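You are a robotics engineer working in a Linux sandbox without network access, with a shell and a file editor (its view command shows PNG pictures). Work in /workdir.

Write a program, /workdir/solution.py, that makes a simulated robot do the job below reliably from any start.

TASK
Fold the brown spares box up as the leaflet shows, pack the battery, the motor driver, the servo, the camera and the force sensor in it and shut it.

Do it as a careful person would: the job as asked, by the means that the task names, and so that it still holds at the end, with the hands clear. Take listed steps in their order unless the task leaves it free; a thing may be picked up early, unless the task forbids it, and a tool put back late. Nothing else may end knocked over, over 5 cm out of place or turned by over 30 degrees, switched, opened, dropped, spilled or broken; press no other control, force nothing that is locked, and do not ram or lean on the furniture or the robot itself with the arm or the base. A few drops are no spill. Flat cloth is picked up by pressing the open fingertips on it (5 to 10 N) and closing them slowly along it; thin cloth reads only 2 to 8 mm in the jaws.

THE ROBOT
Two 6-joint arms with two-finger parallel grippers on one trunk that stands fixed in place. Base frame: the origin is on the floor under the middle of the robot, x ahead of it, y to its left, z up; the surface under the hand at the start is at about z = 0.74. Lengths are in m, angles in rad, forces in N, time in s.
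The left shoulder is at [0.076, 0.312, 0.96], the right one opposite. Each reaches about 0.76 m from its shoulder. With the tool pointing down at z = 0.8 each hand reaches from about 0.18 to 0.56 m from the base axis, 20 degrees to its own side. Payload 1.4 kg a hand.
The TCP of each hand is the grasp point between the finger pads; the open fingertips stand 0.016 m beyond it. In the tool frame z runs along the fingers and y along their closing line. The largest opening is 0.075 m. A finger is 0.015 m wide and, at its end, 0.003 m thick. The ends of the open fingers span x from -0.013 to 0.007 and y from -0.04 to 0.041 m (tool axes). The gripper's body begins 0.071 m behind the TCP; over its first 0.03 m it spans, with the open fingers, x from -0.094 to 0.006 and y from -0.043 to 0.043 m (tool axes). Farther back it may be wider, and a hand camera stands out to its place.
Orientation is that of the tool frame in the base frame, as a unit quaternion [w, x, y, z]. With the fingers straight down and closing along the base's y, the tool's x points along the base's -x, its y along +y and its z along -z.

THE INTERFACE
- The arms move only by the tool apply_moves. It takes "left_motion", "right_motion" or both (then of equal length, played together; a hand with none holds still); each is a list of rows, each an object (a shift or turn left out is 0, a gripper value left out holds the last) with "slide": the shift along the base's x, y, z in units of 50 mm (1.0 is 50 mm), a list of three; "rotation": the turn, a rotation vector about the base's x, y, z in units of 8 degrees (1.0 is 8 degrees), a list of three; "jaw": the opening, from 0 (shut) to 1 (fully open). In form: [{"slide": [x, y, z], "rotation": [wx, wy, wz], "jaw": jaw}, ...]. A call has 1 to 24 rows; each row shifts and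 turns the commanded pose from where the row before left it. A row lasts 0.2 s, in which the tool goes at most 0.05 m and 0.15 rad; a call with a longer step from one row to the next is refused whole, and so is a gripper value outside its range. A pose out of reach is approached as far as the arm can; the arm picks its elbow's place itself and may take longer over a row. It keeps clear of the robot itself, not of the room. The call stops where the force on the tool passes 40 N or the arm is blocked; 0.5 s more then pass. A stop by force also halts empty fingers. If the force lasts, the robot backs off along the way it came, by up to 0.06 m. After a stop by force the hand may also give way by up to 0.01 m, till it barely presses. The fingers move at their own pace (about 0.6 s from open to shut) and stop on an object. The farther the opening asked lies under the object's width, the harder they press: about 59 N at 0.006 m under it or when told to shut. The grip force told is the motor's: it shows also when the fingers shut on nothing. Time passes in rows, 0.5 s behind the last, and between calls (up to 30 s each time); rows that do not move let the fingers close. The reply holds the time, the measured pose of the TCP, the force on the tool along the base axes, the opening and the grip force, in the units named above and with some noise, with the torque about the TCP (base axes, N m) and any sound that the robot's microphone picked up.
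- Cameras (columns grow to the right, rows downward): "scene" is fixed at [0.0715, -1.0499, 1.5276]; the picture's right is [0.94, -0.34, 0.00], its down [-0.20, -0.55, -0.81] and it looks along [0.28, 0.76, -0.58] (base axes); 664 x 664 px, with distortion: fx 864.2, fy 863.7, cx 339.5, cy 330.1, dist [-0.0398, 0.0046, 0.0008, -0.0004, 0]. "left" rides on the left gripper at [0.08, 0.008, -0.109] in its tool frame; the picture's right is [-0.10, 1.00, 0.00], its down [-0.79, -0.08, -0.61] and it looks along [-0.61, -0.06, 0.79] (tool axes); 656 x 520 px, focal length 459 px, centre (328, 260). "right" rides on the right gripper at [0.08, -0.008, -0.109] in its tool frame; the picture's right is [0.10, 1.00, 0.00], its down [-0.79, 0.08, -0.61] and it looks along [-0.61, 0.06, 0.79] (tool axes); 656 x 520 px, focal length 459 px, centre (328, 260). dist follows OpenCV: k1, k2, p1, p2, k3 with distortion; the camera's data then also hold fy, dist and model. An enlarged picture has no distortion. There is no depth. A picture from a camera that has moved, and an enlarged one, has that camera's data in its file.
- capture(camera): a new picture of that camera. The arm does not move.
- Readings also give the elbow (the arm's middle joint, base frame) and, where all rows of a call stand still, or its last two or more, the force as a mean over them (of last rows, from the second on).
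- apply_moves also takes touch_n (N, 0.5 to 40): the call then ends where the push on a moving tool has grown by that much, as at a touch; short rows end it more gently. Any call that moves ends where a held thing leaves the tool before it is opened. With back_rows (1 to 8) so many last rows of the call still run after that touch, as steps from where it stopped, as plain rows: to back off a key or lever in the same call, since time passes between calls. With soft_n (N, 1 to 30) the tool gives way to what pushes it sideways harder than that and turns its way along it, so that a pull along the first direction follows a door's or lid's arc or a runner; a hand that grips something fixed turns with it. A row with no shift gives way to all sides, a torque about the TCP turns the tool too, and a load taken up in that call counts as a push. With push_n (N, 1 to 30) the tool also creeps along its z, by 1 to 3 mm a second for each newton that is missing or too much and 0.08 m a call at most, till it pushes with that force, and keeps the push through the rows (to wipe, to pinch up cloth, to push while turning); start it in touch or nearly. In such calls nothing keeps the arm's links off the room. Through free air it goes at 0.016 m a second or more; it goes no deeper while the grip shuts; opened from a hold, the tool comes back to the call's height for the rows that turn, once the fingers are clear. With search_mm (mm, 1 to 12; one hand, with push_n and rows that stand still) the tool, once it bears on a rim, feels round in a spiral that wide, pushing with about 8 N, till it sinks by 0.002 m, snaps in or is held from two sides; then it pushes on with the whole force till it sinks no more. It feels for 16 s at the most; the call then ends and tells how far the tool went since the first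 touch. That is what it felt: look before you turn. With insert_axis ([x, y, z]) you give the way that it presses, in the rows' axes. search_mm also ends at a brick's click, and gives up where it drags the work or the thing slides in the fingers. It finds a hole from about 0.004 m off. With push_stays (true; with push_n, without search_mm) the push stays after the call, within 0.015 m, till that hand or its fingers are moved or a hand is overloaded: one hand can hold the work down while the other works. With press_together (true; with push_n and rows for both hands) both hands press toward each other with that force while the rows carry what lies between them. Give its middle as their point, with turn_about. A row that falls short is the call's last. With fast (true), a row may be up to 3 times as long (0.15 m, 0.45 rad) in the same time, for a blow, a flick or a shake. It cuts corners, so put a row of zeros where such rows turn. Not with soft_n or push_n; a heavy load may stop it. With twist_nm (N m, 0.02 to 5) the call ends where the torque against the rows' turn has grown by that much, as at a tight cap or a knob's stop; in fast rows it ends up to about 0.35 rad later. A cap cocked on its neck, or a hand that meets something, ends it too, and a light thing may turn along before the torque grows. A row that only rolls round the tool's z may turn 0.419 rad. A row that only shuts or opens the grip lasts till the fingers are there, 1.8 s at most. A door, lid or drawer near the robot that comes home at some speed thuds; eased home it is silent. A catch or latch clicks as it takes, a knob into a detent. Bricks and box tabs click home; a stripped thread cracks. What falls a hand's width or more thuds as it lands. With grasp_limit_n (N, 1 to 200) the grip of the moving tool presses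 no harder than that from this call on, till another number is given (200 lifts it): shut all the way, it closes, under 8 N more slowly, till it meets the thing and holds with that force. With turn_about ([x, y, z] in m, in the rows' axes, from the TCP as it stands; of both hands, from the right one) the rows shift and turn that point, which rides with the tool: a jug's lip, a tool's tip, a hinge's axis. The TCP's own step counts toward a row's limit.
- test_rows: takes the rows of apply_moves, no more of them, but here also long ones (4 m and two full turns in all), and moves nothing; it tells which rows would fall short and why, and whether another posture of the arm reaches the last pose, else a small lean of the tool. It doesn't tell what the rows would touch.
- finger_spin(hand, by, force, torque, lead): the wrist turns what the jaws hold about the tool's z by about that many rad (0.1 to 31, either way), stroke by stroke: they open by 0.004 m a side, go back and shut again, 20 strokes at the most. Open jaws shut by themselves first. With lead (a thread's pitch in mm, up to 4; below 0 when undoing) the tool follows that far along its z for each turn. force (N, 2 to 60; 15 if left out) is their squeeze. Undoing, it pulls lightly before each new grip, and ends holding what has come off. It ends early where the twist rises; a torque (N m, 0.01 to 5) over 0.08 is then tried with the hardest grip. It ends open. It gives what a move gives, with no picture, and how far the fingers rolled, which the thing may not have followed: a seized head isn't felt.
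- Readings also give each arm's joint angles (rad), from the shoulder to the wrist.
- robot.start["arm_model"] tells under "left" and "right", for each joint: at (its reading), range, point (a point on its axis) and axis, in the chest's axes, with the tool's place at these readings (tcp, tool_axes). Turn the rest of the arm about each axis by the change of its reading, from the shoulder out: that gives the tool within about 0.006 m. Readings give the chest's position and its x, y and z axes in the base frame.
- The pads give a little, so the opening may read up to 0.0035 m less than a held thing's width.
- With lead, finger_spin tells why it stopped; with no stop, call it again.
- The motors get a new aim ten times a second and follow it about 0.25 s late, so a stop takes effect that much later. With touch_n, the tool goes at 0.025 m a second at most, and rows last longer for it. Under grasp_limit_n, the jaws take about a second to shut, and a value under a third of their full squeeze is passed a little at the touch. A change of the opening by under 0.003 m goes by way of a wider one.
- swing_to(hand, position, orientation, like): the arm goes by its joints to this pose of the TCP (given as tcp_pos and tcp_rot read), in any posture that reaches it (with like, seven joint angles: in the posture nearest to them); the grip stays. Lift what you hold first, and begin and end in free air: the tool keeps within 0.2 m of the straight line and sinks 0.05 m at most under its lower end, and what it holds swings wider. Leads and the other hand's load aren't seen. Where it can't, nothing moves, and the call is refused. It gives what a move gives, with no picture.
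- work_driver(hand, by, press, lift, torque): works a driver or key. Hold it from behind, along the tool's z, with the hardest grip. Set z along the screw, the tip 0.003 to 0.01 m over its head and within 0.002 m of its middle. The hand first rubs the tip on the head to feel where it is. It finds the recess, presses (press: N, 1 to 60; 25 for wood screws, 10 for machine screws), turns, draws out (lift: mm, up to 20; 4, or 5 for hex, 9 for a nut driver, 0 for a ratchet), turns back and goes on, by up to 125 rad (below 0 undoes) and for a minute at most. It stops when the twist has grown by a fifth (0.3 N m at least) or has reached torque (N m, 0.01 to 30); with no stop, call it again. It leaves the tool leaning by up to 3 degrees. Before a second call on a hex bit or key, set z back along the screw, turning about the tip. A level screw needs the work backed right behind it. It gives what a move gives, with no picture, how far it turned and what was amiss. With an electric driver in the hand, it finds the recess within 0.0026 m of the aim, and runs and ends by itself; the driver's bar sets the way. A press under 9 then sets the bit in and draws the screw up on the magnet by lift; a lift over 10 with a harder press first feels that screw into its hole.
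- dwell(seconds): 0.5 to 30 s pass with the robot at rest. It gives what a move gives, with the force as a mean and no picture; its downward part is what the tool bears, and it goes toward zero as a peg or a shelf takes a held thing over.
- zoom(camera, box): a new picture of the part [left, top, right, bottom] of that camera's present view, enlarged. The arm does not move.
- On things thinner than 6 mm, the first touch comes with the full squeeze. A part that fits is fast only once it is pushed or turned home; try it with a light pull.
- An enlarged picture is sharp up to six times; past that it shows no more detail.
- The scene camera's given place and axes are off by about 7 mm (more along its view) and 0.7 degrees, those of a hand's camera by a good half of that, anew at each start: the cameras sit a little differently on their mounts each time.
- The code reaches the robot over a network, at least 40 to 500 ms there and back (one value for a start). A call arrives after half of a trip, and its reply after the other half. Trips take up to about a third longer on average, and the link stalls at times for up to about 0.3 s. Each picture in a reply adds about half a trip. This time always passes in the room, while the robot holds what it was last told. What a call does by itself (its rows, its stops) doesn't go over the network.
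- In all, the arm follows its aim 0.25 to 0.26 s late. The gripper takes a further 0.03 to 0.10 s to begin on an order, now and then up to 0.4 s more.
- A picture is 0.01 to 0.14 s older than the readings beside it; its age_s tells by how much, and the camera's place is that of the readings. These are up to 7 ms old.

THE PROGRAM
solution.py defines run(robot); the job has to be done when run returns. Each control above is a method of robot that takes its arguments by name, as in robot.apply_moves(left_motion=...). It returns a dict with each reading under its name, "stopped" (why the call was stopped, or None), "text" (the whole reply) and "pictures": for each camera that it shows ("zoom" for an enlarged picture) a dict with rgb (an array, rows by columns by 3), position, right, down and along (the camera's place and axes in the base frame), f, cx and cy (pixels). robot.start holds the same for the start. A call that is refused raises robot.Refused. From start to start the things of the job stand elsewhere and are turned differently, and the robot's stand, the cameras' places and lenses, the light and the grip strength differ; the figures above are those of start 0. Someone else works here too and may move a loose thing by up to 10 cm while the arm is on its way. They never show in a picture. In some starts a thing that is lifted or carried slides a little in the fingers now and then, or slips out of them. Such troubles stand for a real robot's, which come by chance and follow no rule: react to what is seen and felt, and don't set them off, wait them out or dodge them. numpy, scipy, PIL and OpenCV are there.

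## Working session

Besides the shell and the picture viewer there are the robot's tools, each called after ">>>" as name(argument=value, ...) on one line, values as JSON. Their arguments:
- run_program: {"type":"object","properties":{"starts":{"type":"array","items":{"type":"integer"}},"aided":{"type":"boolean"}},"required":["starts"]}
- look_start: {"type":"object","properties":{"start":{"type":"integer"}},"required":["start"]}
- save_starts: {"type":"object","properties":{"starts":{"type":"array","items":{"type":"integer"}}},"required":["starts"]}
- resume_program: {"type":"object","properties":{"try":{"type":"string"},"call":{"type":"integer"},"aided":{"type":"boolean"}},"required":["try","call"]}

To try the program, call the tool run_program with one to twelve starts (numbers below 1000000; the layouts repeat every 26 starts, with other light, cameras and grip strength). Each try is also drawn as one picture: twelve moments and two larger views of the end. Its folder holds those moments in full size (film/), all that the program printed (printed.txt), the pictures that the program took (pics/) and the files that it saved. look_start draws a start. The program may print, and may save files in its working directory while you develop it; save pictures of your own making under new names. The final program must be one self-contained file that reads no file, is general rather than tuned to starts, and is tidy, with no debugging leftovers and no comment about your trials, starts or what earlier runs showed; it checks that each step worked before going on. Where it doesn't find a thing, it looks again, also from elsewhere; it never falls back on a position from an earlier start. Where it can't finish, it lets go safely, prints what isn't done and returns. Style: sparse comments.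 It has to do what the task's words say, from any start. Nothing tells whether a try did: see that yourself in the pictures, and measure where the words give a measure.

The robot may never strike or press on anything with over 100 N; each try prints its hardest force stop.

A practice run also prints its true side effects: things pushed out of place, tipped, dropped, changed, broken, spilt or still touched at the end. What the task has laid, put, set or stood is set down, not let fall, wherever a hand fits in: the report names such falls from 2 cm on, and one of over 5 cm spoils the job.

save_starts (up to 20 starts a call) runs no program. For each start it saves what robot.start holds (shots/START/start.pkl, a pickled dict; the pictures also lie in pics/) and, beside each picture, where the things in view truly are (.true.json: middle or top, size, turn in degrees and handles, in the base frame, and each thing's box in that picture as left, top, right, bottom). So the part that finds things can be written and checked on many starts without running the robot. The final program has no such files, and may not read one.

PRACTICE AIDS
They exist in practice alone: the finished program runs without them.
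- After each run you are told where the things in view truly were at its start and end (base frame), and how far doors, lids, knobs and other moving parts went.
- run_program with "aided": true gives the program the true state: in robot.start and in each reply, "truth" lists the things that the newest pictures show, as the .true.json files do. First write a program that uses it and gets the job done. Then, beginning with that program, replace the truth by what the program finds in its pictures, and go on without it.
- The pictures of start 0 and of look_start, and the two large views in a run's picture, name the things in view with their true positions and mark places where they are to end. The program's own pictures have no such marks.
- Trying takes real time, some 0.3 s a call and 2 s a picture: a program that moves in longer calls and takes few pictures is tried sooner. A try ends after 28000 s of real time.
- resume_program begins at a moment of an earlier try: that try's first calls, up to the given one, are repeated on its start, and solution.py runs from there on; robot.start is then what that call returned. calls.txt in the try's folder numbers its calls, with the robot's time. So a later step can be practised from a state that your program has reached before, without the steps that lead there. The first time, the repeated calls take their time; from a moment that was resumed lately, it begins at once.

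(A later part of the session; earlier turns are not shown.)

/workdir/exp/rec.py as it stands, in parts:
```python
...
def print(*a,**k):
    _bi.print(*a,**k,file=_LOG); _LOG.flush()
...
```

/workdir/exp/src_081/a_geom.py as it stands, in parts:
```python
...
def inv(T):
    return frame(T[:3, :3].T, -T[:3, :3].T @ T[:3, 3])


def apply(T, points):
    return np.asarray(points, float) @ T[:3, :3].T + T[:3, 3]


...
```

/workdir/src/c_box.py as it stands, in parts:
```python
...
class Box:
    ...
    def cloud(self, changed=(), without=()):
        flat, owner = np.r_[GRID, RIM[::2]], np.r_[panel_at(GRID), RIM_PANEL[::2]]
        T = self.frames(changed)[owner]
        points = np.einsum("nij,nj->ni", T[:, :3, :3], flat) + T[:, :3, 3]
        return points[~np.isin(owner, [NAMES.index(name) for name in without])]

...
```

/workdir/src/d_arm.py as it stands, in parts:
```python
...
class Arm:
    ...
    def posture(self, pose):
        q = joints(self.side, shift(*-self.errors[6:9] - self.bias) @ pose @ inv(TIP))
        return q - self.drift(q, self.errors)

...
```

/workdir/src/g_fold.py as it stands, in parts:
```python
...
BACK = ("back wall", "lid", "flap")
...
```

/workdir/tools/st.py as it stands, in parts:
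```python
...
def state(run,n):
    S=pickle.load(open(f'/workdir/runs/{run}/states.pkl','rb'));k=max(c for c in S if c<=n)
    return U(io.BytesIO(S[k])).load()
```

```bash
cd /workdir && W=200 ./sl 083_start50 325 345; echo ...; W=200 ./sl 083_start50 405 450
```

```text
Q over 170 a=172 r-4 w24 F3,10 toe-24,3 d3,-4 box-0
#254 t562 l 48,205,9 d 4,3,-3 F 4,0,9 w23.7 | box 381,-1,3
Q press 1 a=172 r-4 w24 F4,9 toe-24,3 d4,-3 box-0
#255 t566 l 91,205,68 d 0,1,-3 F -2,0,-1 w74.7 | rw=100
  #256 fit 138/141 box 369,-10,2.4 rw=99~1(100)
Q rest 99 a=100 r-4 w75 F-2,-1 toe41,62 d0,-3 box-0
#257 t568 r -53,193,43 d -1,0,-2 F -1,-2,-1 w74.9 | box 381,-2,3
   !! 258 ['right hand out of reach, approached as far as the arm can: row 4 (row 4: the arm would meet the other arm; short by 0.014 m and 0.052 rad)']
#258 t573 r -53,192,101 d 0,0,0 F -1,-3,-1 w74.9 |
STOPPED an arm fell short
   !! 259 ['right hand out of reach, approached as far as the arm can: row 9 (row 9: the arm would meet the other arm; short by 0.004 m and 0.0 rad)']
#259 t576 l 88,202,86 d 0,0,0 F 1,-0,-2 w74.7 r -53,191,109 d 0,0,0 F -1,-1,-1 w74.9 |
   !! 260 ['right hand out of reach, approached as far as the arm can: row 10 (row 10: the arm would meet the other arm; short by 0.006 m and 0.0 rad)']
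#260 t578 l 88,203,117 d 0,0,0 F 1,-0,-2 w74.7 r -53,190,124 d 0,0,0 F -0,-1,-1 w74.9 |
#261 t581 l 88,203,117 d 0,-0,0 F 0,-1,-2 w74.7 r -53,190,124 d 0,-2,1 F -1,-2,0 w74.9 |
   !! 262 ['row 8 (left hand): the arm was blocked (arm near the other arm)
#262 t583 l 90,203,119 d 0,0,0 F -0,-0,0 w74.7 r -53,191,130 d 0,0,0 F -0,-0,0 w74.9 |
#263 t584 l 90,203,119 d 0,0,0 F -0,1,-0 w74.7 |
#264 t584 r -53,191,130 d -1,-2,-3 F 1,7,0 w74.9 |
#266 t594 r 86,-79,131 d 1,-2,-3 F 1,1,-2 w74.9 |
...
#300 t680 l 0,329,40 d -0,0,-1 F -1,-0,-0 w73.2 | box 382,-12,2 flap=17
  #301 fit 71/80 box 378,-19,1.4 flap=13~1(17)
Q rest 13 a=17 r0 w73 F-0,-0 toe69,39 d0,-1 box-13
hold right 5 0.040 3 14 75
#302 t686 r -55,155,43 d -0,-1,0 F 2,1,1 w74.9 |
  #303 fit 179/223 box 373,-16,0.7 flap=13~1(17)
#304 t689 r -55,155,3 d -2,-3,-3 F 3,-0,20 w74.6 |
#305 t691 l 27,306,35 d -1,0,0 F -3,0,1 w73.2 |
  #306 fit 71/84 box 376,-21,1.3 flap=13~1(17)
Q sweep flap left 13 -4
Q land a=17 r-4 w73 F0,1 toe50,31 d0,0 box0
#307 t697 l 25,285,32 d -0,-4,-0 F -0,4,-1 w24.3 | box 382,-13,2 flap=99
Q mid 95 a=99 r-5 w24 F4,-1 toe-5,29 d-4,-0 box-1
#308 t698 l 25,273,28 d -1,-3,-0 F -4,5,2 w24.3 | flap=123
Q over 120 a=123 r-4 w24 F5,2 toe-16,25 d-3,-0 box-1
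#309 t700 l 25,273,28 d -0,-4,-2 F -3,3,2 w24.2 | flap=126
Q press 1 a=126 r-4 w24 F3,2 toe-16,24 d-4,-2 box-1
#310 t703 l 25,302,69 d 0,1,-2 F -0,-0,-2 w74.7 | flap=68
  #311 fit 68/110 box 374,-23,1.4 flap=66~1(68) rbe=92~10(92) rw=101~1(100) lbe=91~10(91) lw=95~10(95)
Q rest 68 a=68 r-4 w75 F-0,-2 toe42,61 d1,-2 box-1
#312 t709 l -82,308,80 d -0,-2,-2 F -2,-0,0 w74.7 |
  #313 fit 193/252 box 372,-18,1.1 flap=65~1(68)
REACH no clear way for the left hand
REACH no clear way for the left hand
REACH no clear way for the left hand
REACH no clear way for the left hand
REACH no clear way for the left hand
Stopped, as no clear way for the left hand. Not done: fold the lid, pack the parts, shut the box.
#314 t734 l -82,303,120 d 1,-2,0 F 2,0,1 w74.7 r -53,157,120 d -0,-0,-3 F -1,-0,-2 w75.1 | box 382,-12,2
#315 t735 l -82,303,120 d 1,-2,0 F 1,-0,-0 w74.7 |
#316 t736 r -53,157,120 d -1,-1,-2 F 4,5,1 w75.1 |
#318 t742 r -79,-331,260 d 1,1,1 F 2,1,0 w75.1 |
```

View /workdir/runs/083_start50/film.png

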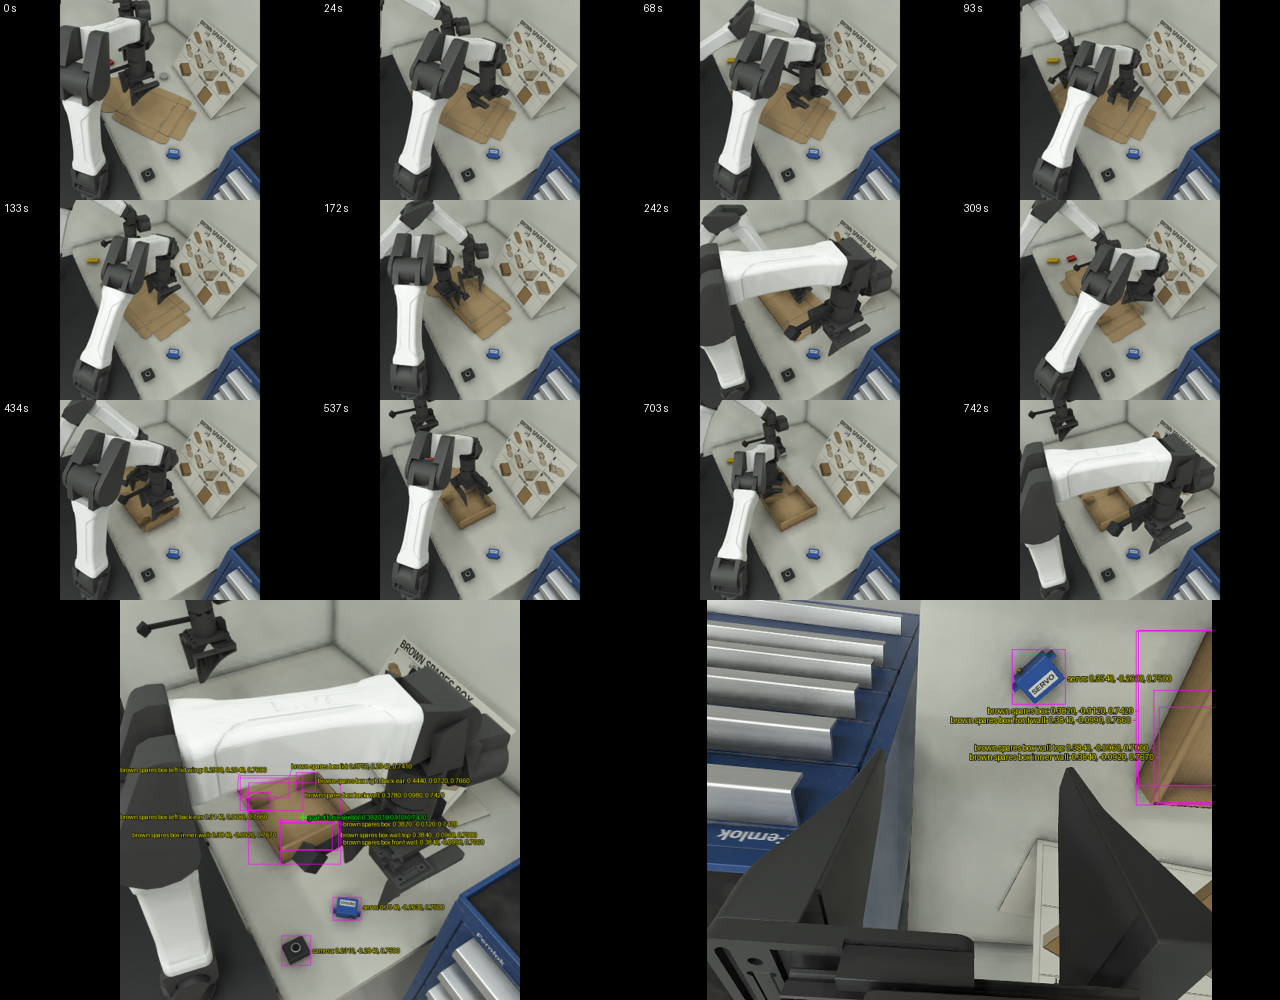

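```bash
cd /workdir && W=230 ./sl 083_start56 388 408; echo ...; W=200 ./sl 083_start56 500 592
```

```text
#267 t767 l 25,302,69 d 0,0,-2 F 1,1,-1 w75.1 | box 385,-21,-1 flap=68
  #268 fit 82/128 box 383,-32,-1.6 flap=62~1(68) rbe=91~10(91) rw=102~1(101) lbe=93~10(91) lw=101~10(101)
Q rest 68 a=68 r-4 w75 F1,-1 toe41,66 d0,-2 box0
#269 t771 l -64,326,96 d -1,-1,-0 F 3,1,-0 w75.1 | box 385,-20,-1
  #270 fit 211/268 box 380,-29,-1.3 flap=65~1(68)
   !! 272 ['the right forearm leant on something, up to 33 N', 'row 10 (right hand):  passed its limit at 46 N
   !! 273 ['the right forearm leant on something, up to 33 N', 'row 3 (right hand):  passed its limit at 51 N
#273 t786 l 76,61,164 d 0,0,0 F 1,0,2 w75.0 |
STOPPED row 3 (right hand):  passed its limit at 51 N
   !! 274 ['right hand out of reach, approached as far as the arm can: row 14 (row 14: the arm would meet the other arm; short by 0.007 m and 0.0 rad)', 'the right forearm leant on something, up to 8 N']
#274 t790 l 77,58,165 d 0,0,0 F 1,-1,1 w75.1 r -55,157,103 d 0,0,0 F -1,-2,-1 w75.1 |
   !! 275 ['right hand out of reach, approached as far as the arm can: row 8 (row 8: the arm would meet the other arm; short by 0.003 m and 0.0 rad)']
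#275 t793 l 75,61,164 d 0,0,0 F 5,-3,2 w75.0 r -57,156,104 d 0,0,0 F 4,7,-1 w75.1 |
#276 t796 l 103,89,164 d -1,2,1 F -5,1,-2 w75.1 r -84,128,104 d 1,-4,2 F 4,5,0 w75.1 |
#277 t799 l 103,89,164 d -1,3,1 F -5,2,-0 w75.1 r -84,128,129 d 1,-3,1 F 1,0,-2 w75.1 |
#278 t800 l 103,89,164 d -1,3,1 F -4,1,-2 w75.1 |
#279 t802 r -84,128,129 d 1,-3,1 F -0,-1,-1 w75.1 |
...
#359 t1011 r 51,-168,40 d -1,-1,-2 F 1,1,-3 w41.1 | box 384,-17,-1
#360 t1016 r 51,-27,78 d 0,-2,1 F -1,-1,-0 w41.1 |
  #361 fit 84/118 box 383,-24,-1.9 rbe=84~0(91)
#362 t1020 r 51,-27,6 d 0,-1,2 F -0,1,2 w41.1 |
#363 t1024 r 51,-27,78 d 1,-1,-2 F -0,0,-1 w51.3 |
#364 t1025 r 51,-27,78 d 1,-1,-1 F -0,-0,-2 w75.1 |
  #365 fit 101/133 box 385,-24,-2.0 rbe=84~0(91)
packed [('battery', array([33.25, 39.09])), ('camera', array([ 56.38, -26.8 ]))]
#366 t1030 l 191,268,48 d -2,-1,-0 F 4,0,0 w74.8 |
pick force sensor left [595.42 231.82] 0.0 {'turned': 0, 'span': 44, 'pitch': -22, 'sway': 0, 'opening': 68}
#368 t1034 l 204,263,3 d -6,1,-1 F -9,1,7 w67.8 | bw=38
#369 t1036 l 204,263,3 d -5,1,-1 F 3,-1,8 w42.8 |
#370 t1038 l 190,263,37 d -1,1,-3 F 2,-0,-1 w42.8 |
#371 t1043 r -73,-328,260 d 1,-1,-0 F 4,-0,1 w75.1 |
#372 t1048 l -46,-26,79 d 29,2,7 F 18,1,5 w42.8 | box 272,-147,18/tilt2 lid=5 rw=109 bw=87
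  #373 fit 0/195 box 412,-45,-8.7 bw=36~0(87) rbe=84~0(91) rw=101~0(109)
STOPPED the box has moved
#374 t1052 l -46,-26,104 d 24,1,4 F 10,4,-0 w42.8 r -73,-328,260 d 1,-1,-1 F 2,0,0 w75.1 | box 286,-148,18/tilt9 bw=85
#375 t1053 l -46,-26,104 d 17,0,5 F 16,5,4 w42.8 | box 288,-148,18/tilt10 rw=111
#376 t1055 r -73,-328,260 d 1,-1,0 F 2,-0,1 w75.1 |/tilt10
#378 t1065 r -16,-116,131 d 0,1,1 F 1,1,0 w75.1 | box 304,-145,31 lid=3 rw=101 bw=66
  #379 fit 13/216 box 352,-31,1.6 bw=36~0(66) rbe=84~0(91)
  #380 fit 116/175 box 303,-147,28.5 bw=36~0(66) rbe=84~0(91)
#381 t1075 r -100,-177,260 d 0,-0,-0 F 2,-1,2 w75.1 |
#382 t1079 l 150,70,72 d -19,11,-4 F -3,9,-0 w42.8 r -100,-177,260 d -0,0,-0 F 2,-1,1 w75.1 |
#383 t1083 l -52,-28,79 d -20,15,-7 F 1,1,-3 w42.8 | box 306,-145,31 bw=65
  #384 fit 66/109 box 308,-168,31.6 bw=36~0(65)
STOPPED the box has moved
#385 t1087 l -45,-4,104 d -1,-3,-1 F -0,2,-1 w42.8 r -102,-150,260 d -0,0,-0 F 1,-2,-0 w75.1 |
#386 t1088 l -45,-4,104 d -1,-3,0 F -1,-4,-2 w42.8 |
#387 t1090 r -102,-150,260 d -0,0,-0 F 1,-1,-1 w75.1 |
#389 t1099 r -103,-56,131 d -2,1,1 F 1,0,2 w75.1 | box 307,-145,31
  #390 fit 180/242 box 301,-150,30.4 bw=36~0(64)
#391 t1105 l 150,70,72 d -0,-3,3 F 1,-4,0 w42.8 r -102,-172,260 d 0,1,-1 F -1,2,-2 w75.1 |
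#392 t1108 l -48,-32,79 d -0,0,1 F 0,-3,-1 w42.8 | box 307,-146,31
  #393 fit 60/106 box 306,-168,30.8 bw=36~0(64)
#394 t1113 l -48,-32,7 d -1,-1,5 F 1,2,2 w42.8 |
#395 t1116 l -48,-32,79 d -1,-4,3 F 1,4,-1 w53.0 | box 305,-153,29 bw=63
#396 t1117 l -48,-32,79 d -1,-1,1 F 0,-7,-1 w74.6 |
  #397 fit 71/115 box 302,-170,30.5 bw=36~0(63)
packed []
#398 t1121 r -99,-156,260 d 1,-0,-1 F -1,2,-1 w75.1 |
#399 t1124 l -38,111,131 d 1,-4,1 F -1,-5,-0 w74.6 |
  #400 fit 160/323 box 306,-162,30.1 bw=36~0(63) rbe=84~0(91)
  #401 fit 155/322 box 306,-163,30.5 bw=36~0(63) rbe=84~0(91)
#403 t1137 r -106,-50,131 d -1,0,0 F -0,-1,1 w75.1 | box 317,-146,23 bw=47
  #404 fit 164/185 box 310,-151,22.0 bw=36~0(47)
REACH the lid is out of reach
REACH the lid is out of reach
REACH the lid is out of reach
REACH the lid is out of reach
REACH the lid is out of reach
Stopped, as the lid would not shut. Not done: shut the box.
#407 t1144 r -91,-88,131 d -1,0,-0 F -1,0,0 w75.1 |
#409 t1150 r -84,-181,260 d 0,0,-0 F -3,2,-2 w75.1 |
```

View /workdir/runs/083_start56/film.png

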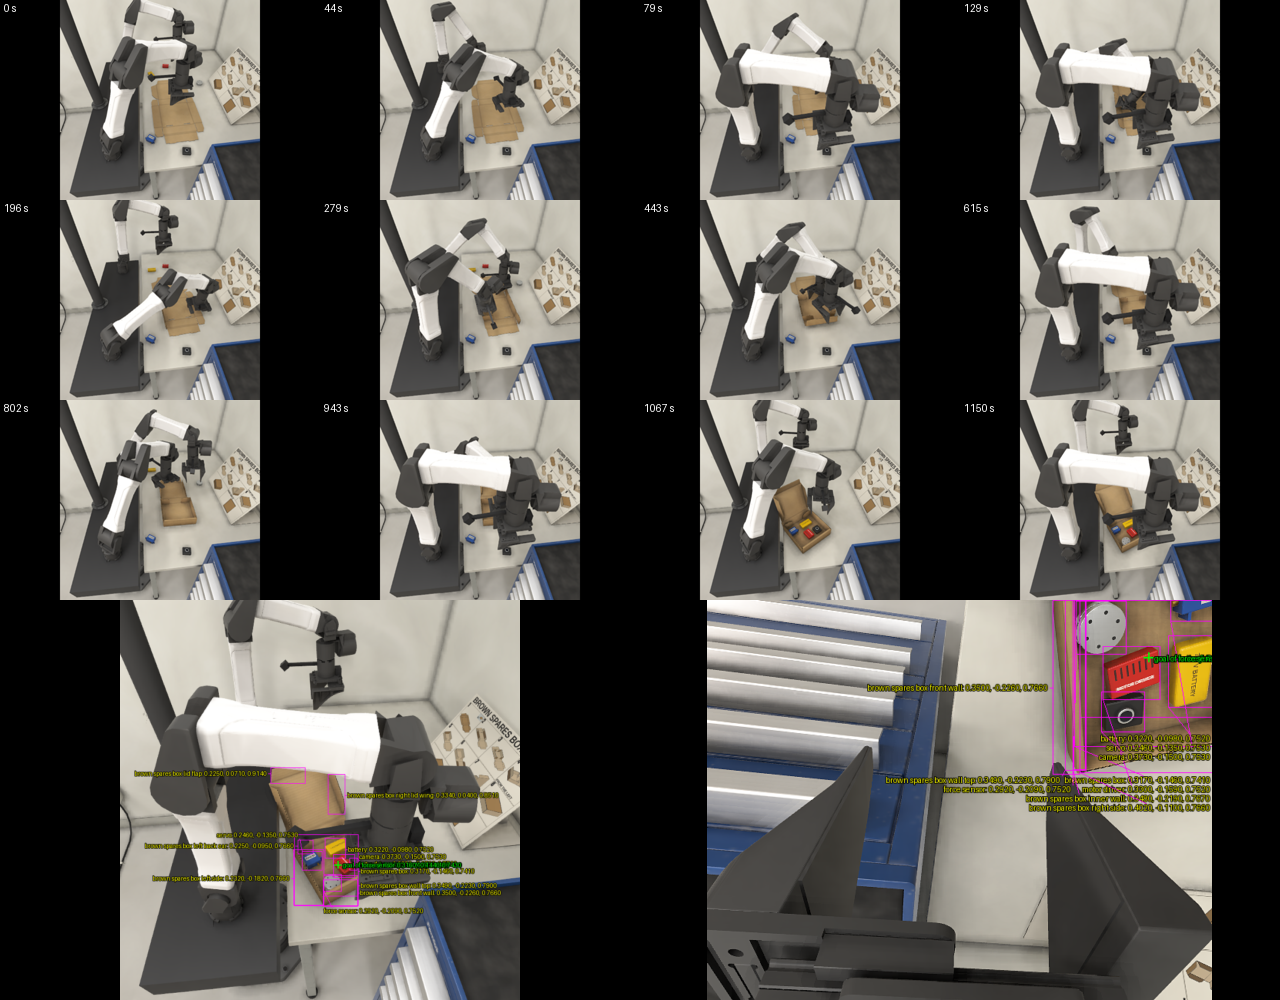

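```bash
cd /workdir && cat src/f_move.py tools/st.py tools/replay.py
```

```text
# Moving parts.

class Hold:
    """How the jaws sit on a part: their turn against it, the width between them and the hand's lean."""

    def __init__(self, turned, span, pitch, sway):
        self.turned, self.span, self.pitch, self.sway = turned, span, pitch, sway
        self.opening = min(75, span + 24)

    def frame(self, shut=True, righted=0.0):
        """The hand in the part's frame. Shutting squares the part in the jaws; righting the hand tilts the part."""
        low = 1 + 6 * sind(abs(self.pitch)) + self.opening / 2 * sind(abs(self.sway))
        turned, sway = (90 * round(self.turned / 90), 0) if shut else (self.turned, self.sway)
        centre = mm(z=8 + 24 * sind(abs(self.pitch) * righted))
        return centre @ rz(turned) @ ry(self.pitch * (1 - righted)) @ rx(sway) @ DOWN @ mm(z=(8 - low) / cosd(self.pitch))


class Mover(Bench):
    def awkwardness(self, arm, pose, above, opening, cloud):
        slack = min(arm.slack(pose), arm.slack(above))
        if slack < 2 or off_block(arm.balls(arm.believed(above), 75), BODY) < 0:
            return np.inf
        return max(0, 8 - slack) + 3000 * max(0, 0.005 - self.clearance(arm, pose, opening, cloud, False))

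    def best_release(self, arm, hold, places, cloud):
        best = (np.inf, None, None)
        for (cost, place), righted in itertools.product(places, (0, 0.5, 1) if hold.pitch else (0,)):
            cost, pose = cost + abs(hold.pitch) * righted, place @ hold.frame(righted=righted)
            if cost < best[0]:
                cost += self.awkwardness(arm, pose, mm(z=72) @ pose, hold.span + 6, cloud)
                best = min(best, (cost, pose, place), key=lambda entry: entry[0])
        return best

    def best_grasp(self, part, places):
        cloud, best, releases, part.lying = self.standing(), (np.inf, None, None), {}, False
        holds = sorted((cost + 0.6 * abs(pitch) + 2 * abs(sway), turned, span, pitch, sway) for (cost, turned, span), pitch, sway
                       in itertools.product(part.grips(), (0, -12, 12, -22, 22, -30, 30, -37, 37, -44, 44), (0, -8, 8, -14, 14)))
        for (cost, *style), arm in itertools.product(holds, self.arms):
            if cost > best[0] - 20:
                break
            hold = Hold(*style)
            pose = part.pose @ hold.frame(shut=False)
            cost += self.awkwardness(arm, pose, pose @ mm(z=-48), hold.opening, cloud)
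            cost += min(np.abs(arm.posture(pose @ mm(z=-48)) - arm.posture(arm.goal)).max() / 4, 20)
            if cost < best[0]:
                key = arm, round(hold.turned / 90) % 4, hold.pitch
                if key not in releases:
                    releases[key] = self.best_release(arm, hold, places, cloud)[0]
                best = min(best, (cost + releases[key], arm, hold), key=lambda entry: entry[0])
        part.lying = True
        return best[1:]

    def draw_in(self, part):
        """Slides a part that cannot be gripped where it lies to a handier place, under the shut fingertips."""
        x, y, _ = part.pose[:3, 3]
        arm, part.lying = self.left if y > 0 else self.right, False
        out = (x - 0.06, y - 0.3 * arm.side)
        top = on_table(x, y, atand(*out[::-1])) @ mm(-4, 0, part.size[2])
        end = top @ shift(np.clip(0.42 - np.hypot(*out), -0.1, 0.1))
        grips = [ry(-lean) @ rz(turned) @ DOWN for lean in (0, -25, 30, 44, 50, 56, 60) for turned in (90, -90)]
        grips = [grip for grip in grips if all(self.possible(arm, place @ grip, 0) for place in (top, mm(z=20) @ top, end))]
        if not grips:
            raise Failed(f"the {part.name} is out of reach")
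        self.travel(arm.jaw(0), mm(z=20) @ top @ grips[0]).land(top @ grips[0]).press(6).go()
        part.pose = end @ inv(top) @ part.pose
        arm.to(end @ grips[0], speed=0.05, push=arm.push).to(mm(z=60) @ arm.goal).go()

    def locate(self, part):
        part.lying, tried = False, []
        for above in (110, 150, 150):
            if not part.lying:
                self.glance(self.face(part.pose[:3, 3], above, tried))
        self.search([part])

    def pick(self, part, places):
        """Looks from just over the part until it lies as planned, and takes it up."""
        seen = False
        for attempt in range(7):
            if not part.lying:
                self.locate(part)
            arm, hold = self.best_grasp(part, places)
            if arm is None:
                self.draw_in(part)
                continue
            grasp = part.pose @ hold.frame(shut=False)
            if seen and np.linalg.norm(gap(arm.goal, grasp @ mm(z=-48)) * (1, 1, 1, 0.06, 0.06, 0.06)) < 0.022:
                break
            view = self.glance(self.travel(arm.jaw(75), grasp @ mm(z=-48), grasp))
            arm.trust(view)
            # The hand's shadow can spoil the close view of a part that has just been seen from farther off.
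            seen = part.lying = part in view.parts or attempt > 2
        else:
            raise Stopped(f"the {part.name} does not lie still")
        print('pick', part.name, arm.name, part.pose[:2, 3] * 1000, heading(part.pose), vars(hold))
        part.lying = False
        arm.jaw(hold.opening).to(grasp @ mm(z=-30), grasp @ mm(z=-7), speed=0.1).to(grasp, speed=0.03, push=(0, 0, -3)).go()
        arm.jaw(0, 1).go(grasp_limit_n=PART_GRIP)
        if arm.width < 14:
            raise Stopped(f"the jaws missed the {part.name}")
        arm.load, arm.hold, hold.span = part, hold, arm.width + 2
        return arm.to(grasp @ mm(z=-36), speed=0.1).go()

    def passing(self, arm, corner, goal):
        """A free pose at or over a corner of the way, given in the box's frame, turned toward the goal if there is room."""
        cloud, poses = self.box.cloud(), []
        for (wider, higher), model in itertools.product(((1, 0), (1.08, 0), (1.08, 25), (1.08, 60), (1, 100), (1, 150)), (goal, arm.goal)):
            point = apply(self.box.pose, (np.multiply(corner, (wider, wider, 1)) + (0, 0, higher)) / 1000)
            there, then = (atand(y - 0.3 * arm.side, x - 0.06) for x, y, _ in (point, model[:3, 3]))
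            poses.append(self.within_reach(arm, frame((rz(there - then) @ model)[:3, :3], point)))
        return max(poses, key=lambda pose: min(0.016, self.clearance(arm, pose, cloud=cloud, other=False), arm.slack(pose) / 100))

    def carry(self, arm, goal):
        """Goes round the far side of the lid, so that the part stays over the bench."""
        to_box, far = inv(self.box.pose), np.sign(self.box.pose[0, 0])
        (x, y, _), (_, goal_y, _) = 1000 * apply(to_box, [arm.goal[:3, 3], goal[:3, 3]])
        if self.box.locked and y > 110 > goal_y:
            corners = [(x, max(y, 335), 40), (150 * far, 335, 40)] if x * far < 120 else []
            for corner in [*corners, (150 * far, 70, 72)]:
                self.travel(arm, self.passing(arm, corner, goal))
        return self.travel(arm, goal).go()

    def put(self, arm, places, in_box):
        part, before = arm.load, self.box.pose
        arm.load = None
        _, pose, place = self.best_release(arm, arm.hold, places, self.standing())
        arm.load = part
        if pose is None:
            raise Failed(f"there is no place for the {part.name} within reach")
        self.carry(arm, mm(z=72 if in_box else 36) @ pose)
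        if in_box:
            self.confirm(arm)
            pose, place = (self.box.pose @ inv(before) @ T for T in (pose, place))
        if arm.width < 12:
            raise Stopped(f"the {part.name} has slipped")
        arm.to(mm(z=55 if in_box else 30) @ pose).to(mm(z=14) @ pose, speed=0.09).to(pose, speed=0.03).go()
        arm.load, part.pose, part.lying = None, place, True
        arm.jaw(arm.width + 10, 1).wait(1).to(pose @ mm(z=-26), mm(z=72) @ pose, speed=0.1).go(grasp_limit_n=200)

    def move(self, part, places, in_box=False):
        arm = next((arm for arm in self.arms if arm.load is part), None) or self.pick(part, places)
        self.put(arm, places, in_box)
        return arm

    def slots(self, part):
        """Places in the box for a part, with their cost, around its own and clear of those packed."""
        x, y, yaw = part.slot
        places = []
        for turned in (0, 180, 90, 270):
            offers = []
            for right, back in itertools.product(range(-12, 13, 4), repeat=2):
                place = mm(x + right, y + back, 4) @ rz(yaw + turned)
                over = np.abs(1000 * apply(place, part.shape(part.size))[:, :2] - (0, 2)) - (72, 62)
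                gaps = [apart(part.balls(self.box.pose @ place), other.balls()) for other in self.parts if other.packed and other is not part]
                cost = 0.6 * np.hypot(right, back) + 4 * max(0, over.max()) + 3000 * max(0, 0.002 - min(gaps, default=1))
                offers.append((cost + abs(sind(turned)) * (part.size[0] - part.size[1]), self.box.pose @ place))
            places += sorted(offers, key=lambda offer: offer[0])[:5]
        return sorted(places, key=lambda offer: offer[0])

    def inside(self, part):
        return part.lying and np.all(np.abs((inv(self.box.pose) @ part.pose)[:2, 3]) < (0.064, 0.054))

    def pack(self, part):
        self.measured()
        if not part.lying and part not in (self.left.load, self.right.load):
            self.locate(part)
        if not self.inside(part):
            arm = self.move(part, self.slots(part), in_box=True)
            view = self.look(arm.jaw(75, 1))
            print('packed', [(p.name, (inv(self.box.pose) @ p.pose)[:2, 3] * 1000) for p in view.parts])
        part.packed = self.inside(part)


from dev import *
import io,dev
class U(pickle.Unpickler):
    def persistent_load(s,k): return None if k=='robot' else getattr(dev,k)
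def state(run,n):
    S=pickle.load(open(f'/workdir/runs/{run}/states.pkl','rb'));k=max(c for c in S if c<=n)
    return U(io.BytesIO(S[k])).load()
from dev import *
class Replay:
    class Refused(Exception): pass
    def __init__(s,d):
        s.L=loaddir(d);s.i=0;s.start=s.get(0)
    def get(s,i):
        r=dict(s.L[i][2]);r['pictures']={c:withrgb(p) for c,p in r['pictures'].items()};return r
    def __getattr__(s,name):
        def f(**kw):
            if s.L[s.i+1][0]!=name:
                if name=='apply_moves': return s.get(max(j for j in range(s.i+1) if s.L[j][0]==name))
                while s.L[s.i+1][0]!=name: s.i+=1
            s.i+=1;return s.get(s.i)
        return f
def viewat(run,n):
    from st import state
    b=state(run,n);R=Replay('runs/'+run);R.i=n-1;b.rig.robot=R
    return b,getattr(b,R.L[n][1]['camera']).view()
```

```bash
cd /workdir && W=170 ./sl 083_start41 535 700
```

```text
  #391 fit 181/231 box 402,-12,2.4 rbe=83~0(91)
packed [('battery', array([39.27, 35.63])), ('servo', array([-33.43,  36.9 ]))]
#392 t1015 r 50,-379,49 d 1,1,1 F 0,-1,2 w75.3 | box 415,-17,2
pick camera right [ 483.79 -398.57] 68.0 {'turned': 270, 'span': np.float64(42.0), 'pitch': -12, 'sway': 0, 'opening': np.float64(66.0)}
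#394 t1019 r 67,-390,0 d -2,0,1 F -4,1,8 w65.9 |
#395 t1021 r 67,-390,0 d -2,-0,1 F -4,1,8 w41.6 |
#396 t1022 r 60,-387,35 d 1,-0,-3 F 4,-1,-1 w41.6 |
   !! 397 ['row 10 (right hand): the held thing left the tool
#397 t1026 r 96,-201,80 d 0,0,0 F 6,1,-1 w11.4 |
STOPPED row 10 (right hand): the held thing left the tool
#400 t1031 r 96,-201,105 d 1,-3,0 F 1,-1,-2 w0.0 |
#401 t1035 r -93,-71,131 d 2,-3,2 F -0,-1,-1 w75.3 |
  #402 fit 222/249 box 403,-9,2.2
#403 t1039 r -2,-202,110 d -1,-3,2 F -4,-1,-0 w75.3 |
#405 t1044 r 79,-72,150 d 2,-1,2 F -3,-1,-0 w75.3 |
#407 t1048 r 79,-304,49 d -1,-1,1 F 4,0,-1 w75.3 |
pick camera right [ 505.02 -321.77] 68.0 {'turned': 270, 'span': np.float64(42.0), 'pitch': -12, 'sway': 0, 'opening': np.float64(66.0)}
#409 t1052 r 91,-317,-0 d -2,-1,1 F -6,1,5 w66.0 |
#410 t1054 r 91,-317,-0 d -2,-1,1 F 2,0,6 w41.4 |
#411 t1055 r 84,-314,35 d -0,-2,-1 F -1,0,-2 w41.4 |
#412 t1059 r 51,-27,78 d 1,-1,2 F -2,-1,0 w41.4 |
  #413 fit 91/131 box 408,-11,2.6 rbe=83~0(91)
#414 t1063 r 51,-27,6 d -0,-0,2 F 0,0,0 w41.4 |
#415 t1066 r 51,-27,78 d 0,-1,-2 F -2,-1,-1 w51.4 |
#416 t1067 r 51,-27,78 d 0,-2,-1 F 4,3,-0 w75.3 |
  #417 fit 93/151 box 411,-12,2.3 rbe=83~0(91)
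packed [('battery', array([33.06, 35.39])), ('camera', array([ 51.95, -25.48]))]
#418 t1073 l 246,241,43 d -1,2,1 F -7,2,1 w75.0 | box 403,-55,-4 bw=20
pick force sensor left [660.58 240.48] 0.0 {'turned': 0, 'span': 44, 'pitch': -30, 'sway': 0, 'opening': 68}
#420 t1076 l 262,242,4 d -7,0,-5 F -6,0,4 w68.0 | bw=23
#421 t1079 l 262,242,4 d -6,1,-4 F -7,2,2 w39.6 |
#422 t1080 l 244,243,35 d -4,1,-5 F 7,-1,-2 w39.6 | bw=25
#424 t1089 l -46,-26,80 d -3,2,-2 F 3,-4,-1 w39.6 | bw=26
  #425 fit 6/205 box 422,-15,-3.5 bw=34~0(26) rbe=83~0(91)
STOPPED the box has moved
#427 t1095 l -46,-26,105 d -2,-1,-3 F 0,0,-2 w39.6 |
#430 t1104 r -25,-114,131 d -1,-1,2 F -4,-2,-1 w75.3 |
  #431 fit 244/267 box 396,-45,-3.1
#434 t1119 l -46,-26,80 d -2,1,-4 F 3,-4,-2 w39.6 |
  #435 fit 101/197 box 398,-53,-2.8 bw=34~0(26)
STOPPED the box has moved
#437 t1124 l -46,-26,105 d -1,-0,-3 F 1,-0,-2 w39.6 |
#440 t1135 r -14,-116,131 d -2,-1,1 F -2,-3,0 w75.3 |
  #441 fit 232/248 box 394,-46,-3.3
#444 t1148 l -46,-26,80 d -1,-0,-2 F 3,-4,-2 w39.6 |
  #445 fit 96/195 box 402,-53,-2.9 bw=34~0(26)
#446 t1153 l -46,-26,8 d -2,2,1 F -0,0,1 w39.6 |
#447 t1155 l -46,-26,80 d 1,1,-2 F 0,-1,-3 w49.5 |
#448 t1157 l -46,-26,80 d 1,2,-1 F 2,-3,-1 w74.6 |
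  #449 fit 128/208 box 404,-51,-2.7 bw=34~0(26)
packed [('battery', array([37.7 , 39.39])), ('motor driver', array([ 12.18, -26.49]))]
#450 t1161 l -112,35,131 d 1,-1,0 F -2,1,-1 w74.6 |
  #451 fit 219/301 box 395,-49,-2.3 bw=33~0(26) rbe=83~0(91)
#452 t1167 l -14,291,91 d 0,-0,2 F -3,-0,1 w0.0 | flap=34 bw=22
#453 t1170 r -14,-132,91 d 1,-1,1 F -0,-0,1 w75.3 |
  #454 fit 141/195 box 395,-48,-3.2
STOPPED the box has moved
#455 t1174 l -14,291,120 d -0,0,-0 F 0,0,-1 w74.5 r -14,-132,120 d 0,-1,-2 F -1,-1,-1 w75.3 | flap=28 lid=-3
#456 t1176 l -14,291,120 d 1,0,1 F 2,0,-1 w74.5 |
#457 t1177 r -14,-132,120 d 0,-1,-2 F 2,-0,-2 w75.3 |
#458 t1180 r -86,-79,131 d 1,2,-2 F 2,2,-1 w75.3 |
  #459 fit 204/241 box 391,-47,-3.6 lid=1~0(-3) flap=37~0(28)
#460 t1183 l -14,291,91 d -1,-1,3 F -3,-1,-0 w0.0 |
#461 t1186 r -14,-132,91 d -0,-0,1 F -3,-1,-0 w75.3 |
  #462 fit 149/202 box 396,-49,-3.6 lid=1~0(-3) flap=37~0(28)
#463 t1191 r -14,-92,1 d -1,-2,-2 F -1,-0,7 w0.3 |
#464 t1193 r -14,-92,1 d -2,-2,-3 F -0,-2,14 w0.3 |
#465 t1194 l -14,250,95 d -2,-2,1 F 4,1,-1 w0.0 |
#466 t1197 l -14,192,147 d -2,-1,1 F 0,0,-2 w0.0 |
#467 t1199 l -14,139,150 d -1,-3,4 F -1,1,-1 w0.0 |
#468 t1202 l -14,133,85 d -1,-2,5 F -0,0,2 w44.3 | bw=19
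#469 t1203 l -14,100,81 d -1,-3,4 F -3,1,2 w62.7 |
#470 t1205 l -14,83,73 d -1,-3,5 F -2,0,1 w62.7 |
#471 t1206 l -14,77,59 d -1,-3,5 F -2,0,1 w62.7 |
#472 t1208 l -14,60,56 d 0,-4,5 F -3,2,0 w62.7 |
#473 t1210 l -14,55,45 d -1,-3,0 F -4,2,-0 w62.7 |
#474 t1212 l -14,61,56 d -2,1,-3 F 5,-1,-2 w62.7 |
#475 t1215 r -14,-126,131 d -1,0,-0 F 2,0,-2 w0.3 |
  #476 fit 147/183 box 399,-48,-3.3 bw=97~1(19) lid=81~1 flap=79~1 rbe=83~0(91)
#477 t1221 l -14,292,111 d 0,-1,3 F -3,-1,-0 w0.0 r -14,-132,133 d 0,1,0 F 0,1,0 w14.7 |
STOPPED the lid would not come down
#478 t1224 l -14,292,136 d 0,-0,0 F 0,-0,-2 w74.5 r -14,-132,133 d 0,0,-0 F -0,1,-0 w75.0 |
#479 t1225 l -14,292,136 d 0,-0,0 F 1,1,-2 w74.5 |
#480 t1227 r -14,-132,133 d 0,0,0 F -1,0,-2 w75.0 |
#481 t1230 r -85,-81,131 d -0,0,0 F 0,-0,0 w75.0 |
  #482 fit 224/247 box 392,-48,-3.7 bw=21~2 lid=91~2(-3) flap=36~15(28)
#483 t1236 l -50,173,71 d -1,-0,1 F 2,-0,-0 w74.5 |
  #484 fit 77/173 box 396,-46,-3.0 bw=87~7(18) lid=92~7(-3) flap=36~10(28)
#485 t1243 r 65,-97,131 d -1,-1,1 F -2,0,0 w75.0 |
  #486 fit 232/266 box 400,-50,-3.1 bw=17~2(18) lid=92~1(-3) flap=36~15(28)
#487 t1250 l 22,172,84 d -1,1,0 F 3,-2,-0 w74.5 |
  #488 fit 101/191 box 400,-52,-1.6 bw=87~1(18) lid=91~1(-3) flap=26~10(28) rbe=83~0(91)
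#489 t1255 r 94,-70,131 d 0,-1,2 F -4,-3,-1 w75.0 |
  #490 fit 258/301 box 400,-48,-3.2 bw=15~1(18) lid=7~3(-3) flap=36~15(28) rbe=83~0(91)
#492 t1265 l -67,205,120 d -0,-0,3 F -0,-0,2 w74.5 |
  #493 fit 283/341 box 395,-50,-3.1 bw=17~1 lid=-2~1(-3) flap=24~2(28)
#494 t1272 l -14,308,32 d -1,0,3 F -1,-0,2 w0.0 |
#495 t1278 r -14,-132,91 d -1,-1,-0 F 5,0,-1 w75.0 |
  #496 fit 182/200 box 398,-49,-3.2 flap=23~2(28)
#497 t1282 r -14,-91,1 d -1,-4,-3 F 1,-3,10 w0.3 |
#498 t1283 r -14,-91,1 d -1,-4,-4 F 2,-4,14 w0.3 |
#499 t1285 l -14,269,47 d -1,-2,2 F 4,1,-2 w0.0 |
#500 t1288 l -14,192,147 d -1,-2,2 F -0,1,-2 w0.0 |
#501 t1291 l -14,139,150 d -2,-4,2 F 2,0,-1 w0.0 |
#502 t1293 l -14,133,85 d -1,-3,5 F -0,0,2 w44.4 | bw=8
#503 t1295 l -14,100,81 d -0,-3,5 F -0,0,1 w61.6 |
#504 t1296 l -14,83,73 d -1,-3,5 F -1,0,2 w61.6 |
#505 t1298 l -14,77,59 d 0,-3,5 F -1,1,2 w61.6 |
#506 t1299 l -14,60,56 d 1,-4,4 F -3,1,1 w61.6 |
#507 t1302 l -14,55,45 d -1,-3,-0 F -4,2,-1 w61.6 |
#508 t1304 l -14,61,56 d -2,1,-3 F 1,1,-1 w61.6 |
#509 t1306 r -14,-126,131 d 1,-0,0 F -3,0,-1 w0.3 |
  #510 fit 89/124 box 411,-36,-3.9 bw=87~2(8) lid=92~2 flap=4~4 rbe=83~0(91)
```

```bash
cd /workdir && cat > /tmp/a.py <<'E'
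import sys;sys.path.insert(0,'tools')
from st import *
np.set_printoptions(precision=3,suppress=True,linewidth=200)
def which(b,arm,pose,op=None):
    balls=arm.balls(pose,op);c=b.box.cloud();d=np.linalg.norm(balls[:,None,:3]-c[None],axis=2)-balls[:,None,3]-0.003
    i,j=np.unravel_index(d.argmin(),d.shape)
    return round(d.min()*1000),i-len(balls),(apply(inv(b.box.pose),c[j])*1000).round()
for run,ns in (('083_start56',(366,368,370,372)),('083_start41',(418,420,422))):
    for n in ns:
        b=state(run,n+1);print(run,n,(inv(b.box.pose)@b.left.goal)[:3,3],which(b,b.left,b.left.goal),b.left.posture(b.left.goal).round(),{k:round(b.box.angle[k]) for k in BACK})
b=state('083_start56',371);arm=b.left
print(len(arm.rows))
b=state('083_start56',372);arm=b.left
print(len(arm.rows))
for p,_,o in arm.rows: print((inv(b.box.pose)@p)[:3,3],which(b,arm,p,o),arm.posture(p).round())
E
./py /tmp/a.py; W=170 ./sl 083_start49 455 480
```

```text
083_start56 366 [0.191 0.268 0.048] (-14, np.int64(-7), array([ 55., 260., 145.])) [-7. 55. 64. 41. -3. -3.] {'back wall': 36, 'lid': 1, 'flap': 37}
083_start56 368 [0.204 0.263 0.003] (8, np.int64(-7), array([ 75., 245., 121.])) [-7. 63. 61. 36. -3. -3.] {'back wall': 36, 'lid': 1, 'flap': 37}
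083_start56 370 [0.19  0.263 0.037] (-18, np.int64(-7), array([ 57., 255., 129.])) [-7. 56. 65. 38. -3. -3.] {'back wall': 36, 'lid': 1, 'flap': 37}
083_start56 372 [-0.046 -0.026  0.079] (34, np.int64(-44), array([-92., -27.,  49.])) [-53.  38.  88.  42. -18. -46.] {'back wall': 36, 'lid': 1, 'flap': 37}
083_start41 418 [0.246 0.241 0.043] (-8, np.int64(-7), array([ 86., 213.,  98.])) [-10.  57.  66.  18. -13. -13.] {'back wall': 34, 'lid': 1, 'flap': 37}
083_start41 420 [0.262 0.242 0.004] (22, np.int64(-7), array([ 87., 232., 102.])) [-7. 71. 45. 30. -2.  1.] {'back wall': 34, 'lid': 1, 'flap': 37}
083_start41 422 [0.244 0.243 0.035] (-7, np.int64(-7), array([ 87., 247., 113.])) [-7. 62. 56. 28. -2.  1.] {'back wall': 34, 'lid': 1, 'flap': 37}
0
0
  #335 fit 140/178 box 377,-19,2.1
#336 t859 l 34,36,13 d -0,0,-0 F -1,1,2 w33.8 | box 376,-18,2
#337 t862 l 34,36,85 d 1,-0,-1 F -0,0,-2 w43.4 |
#338 t863 l 34,36,85 d 1,-0,-1 F -0,0,-2 w74.5 |
  #339 fit 156/188 box 378,-18,2.2
packed [('battery', array([48.17, 34.44]))]
#340 t871 l -12,496,51 d 2,1,1 F 0,0,2 w74.5 |
pick motor driver left [347.55 463.13] 0.0 {'turned': 0, 'span': np.float64(36.0), 'pitch': 0, 'sway': 0, 'opening': np.float64(60.0)}
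#342 t874 l -11,482,3 d 1,0,0 F -1,-0,0 w60.1 |
#343 t876 l -11,482,3 d 0,0,0 F -2,-0,2 w35.4 |
#344 t878 l -11,482,39 d 1,0,-1 F -0,1,-2 w35.4 |
#346 t887 l 2,-24,77 d 1,-0,1 F -0,0,0 w35.4 |
  #347 fit 66/130 box 376,-23,1.5
STOPPED the box has moved
#349 t893 l 2,-24,102 d 1,-0,-0 F -2,2,-1 w35.4 |
```

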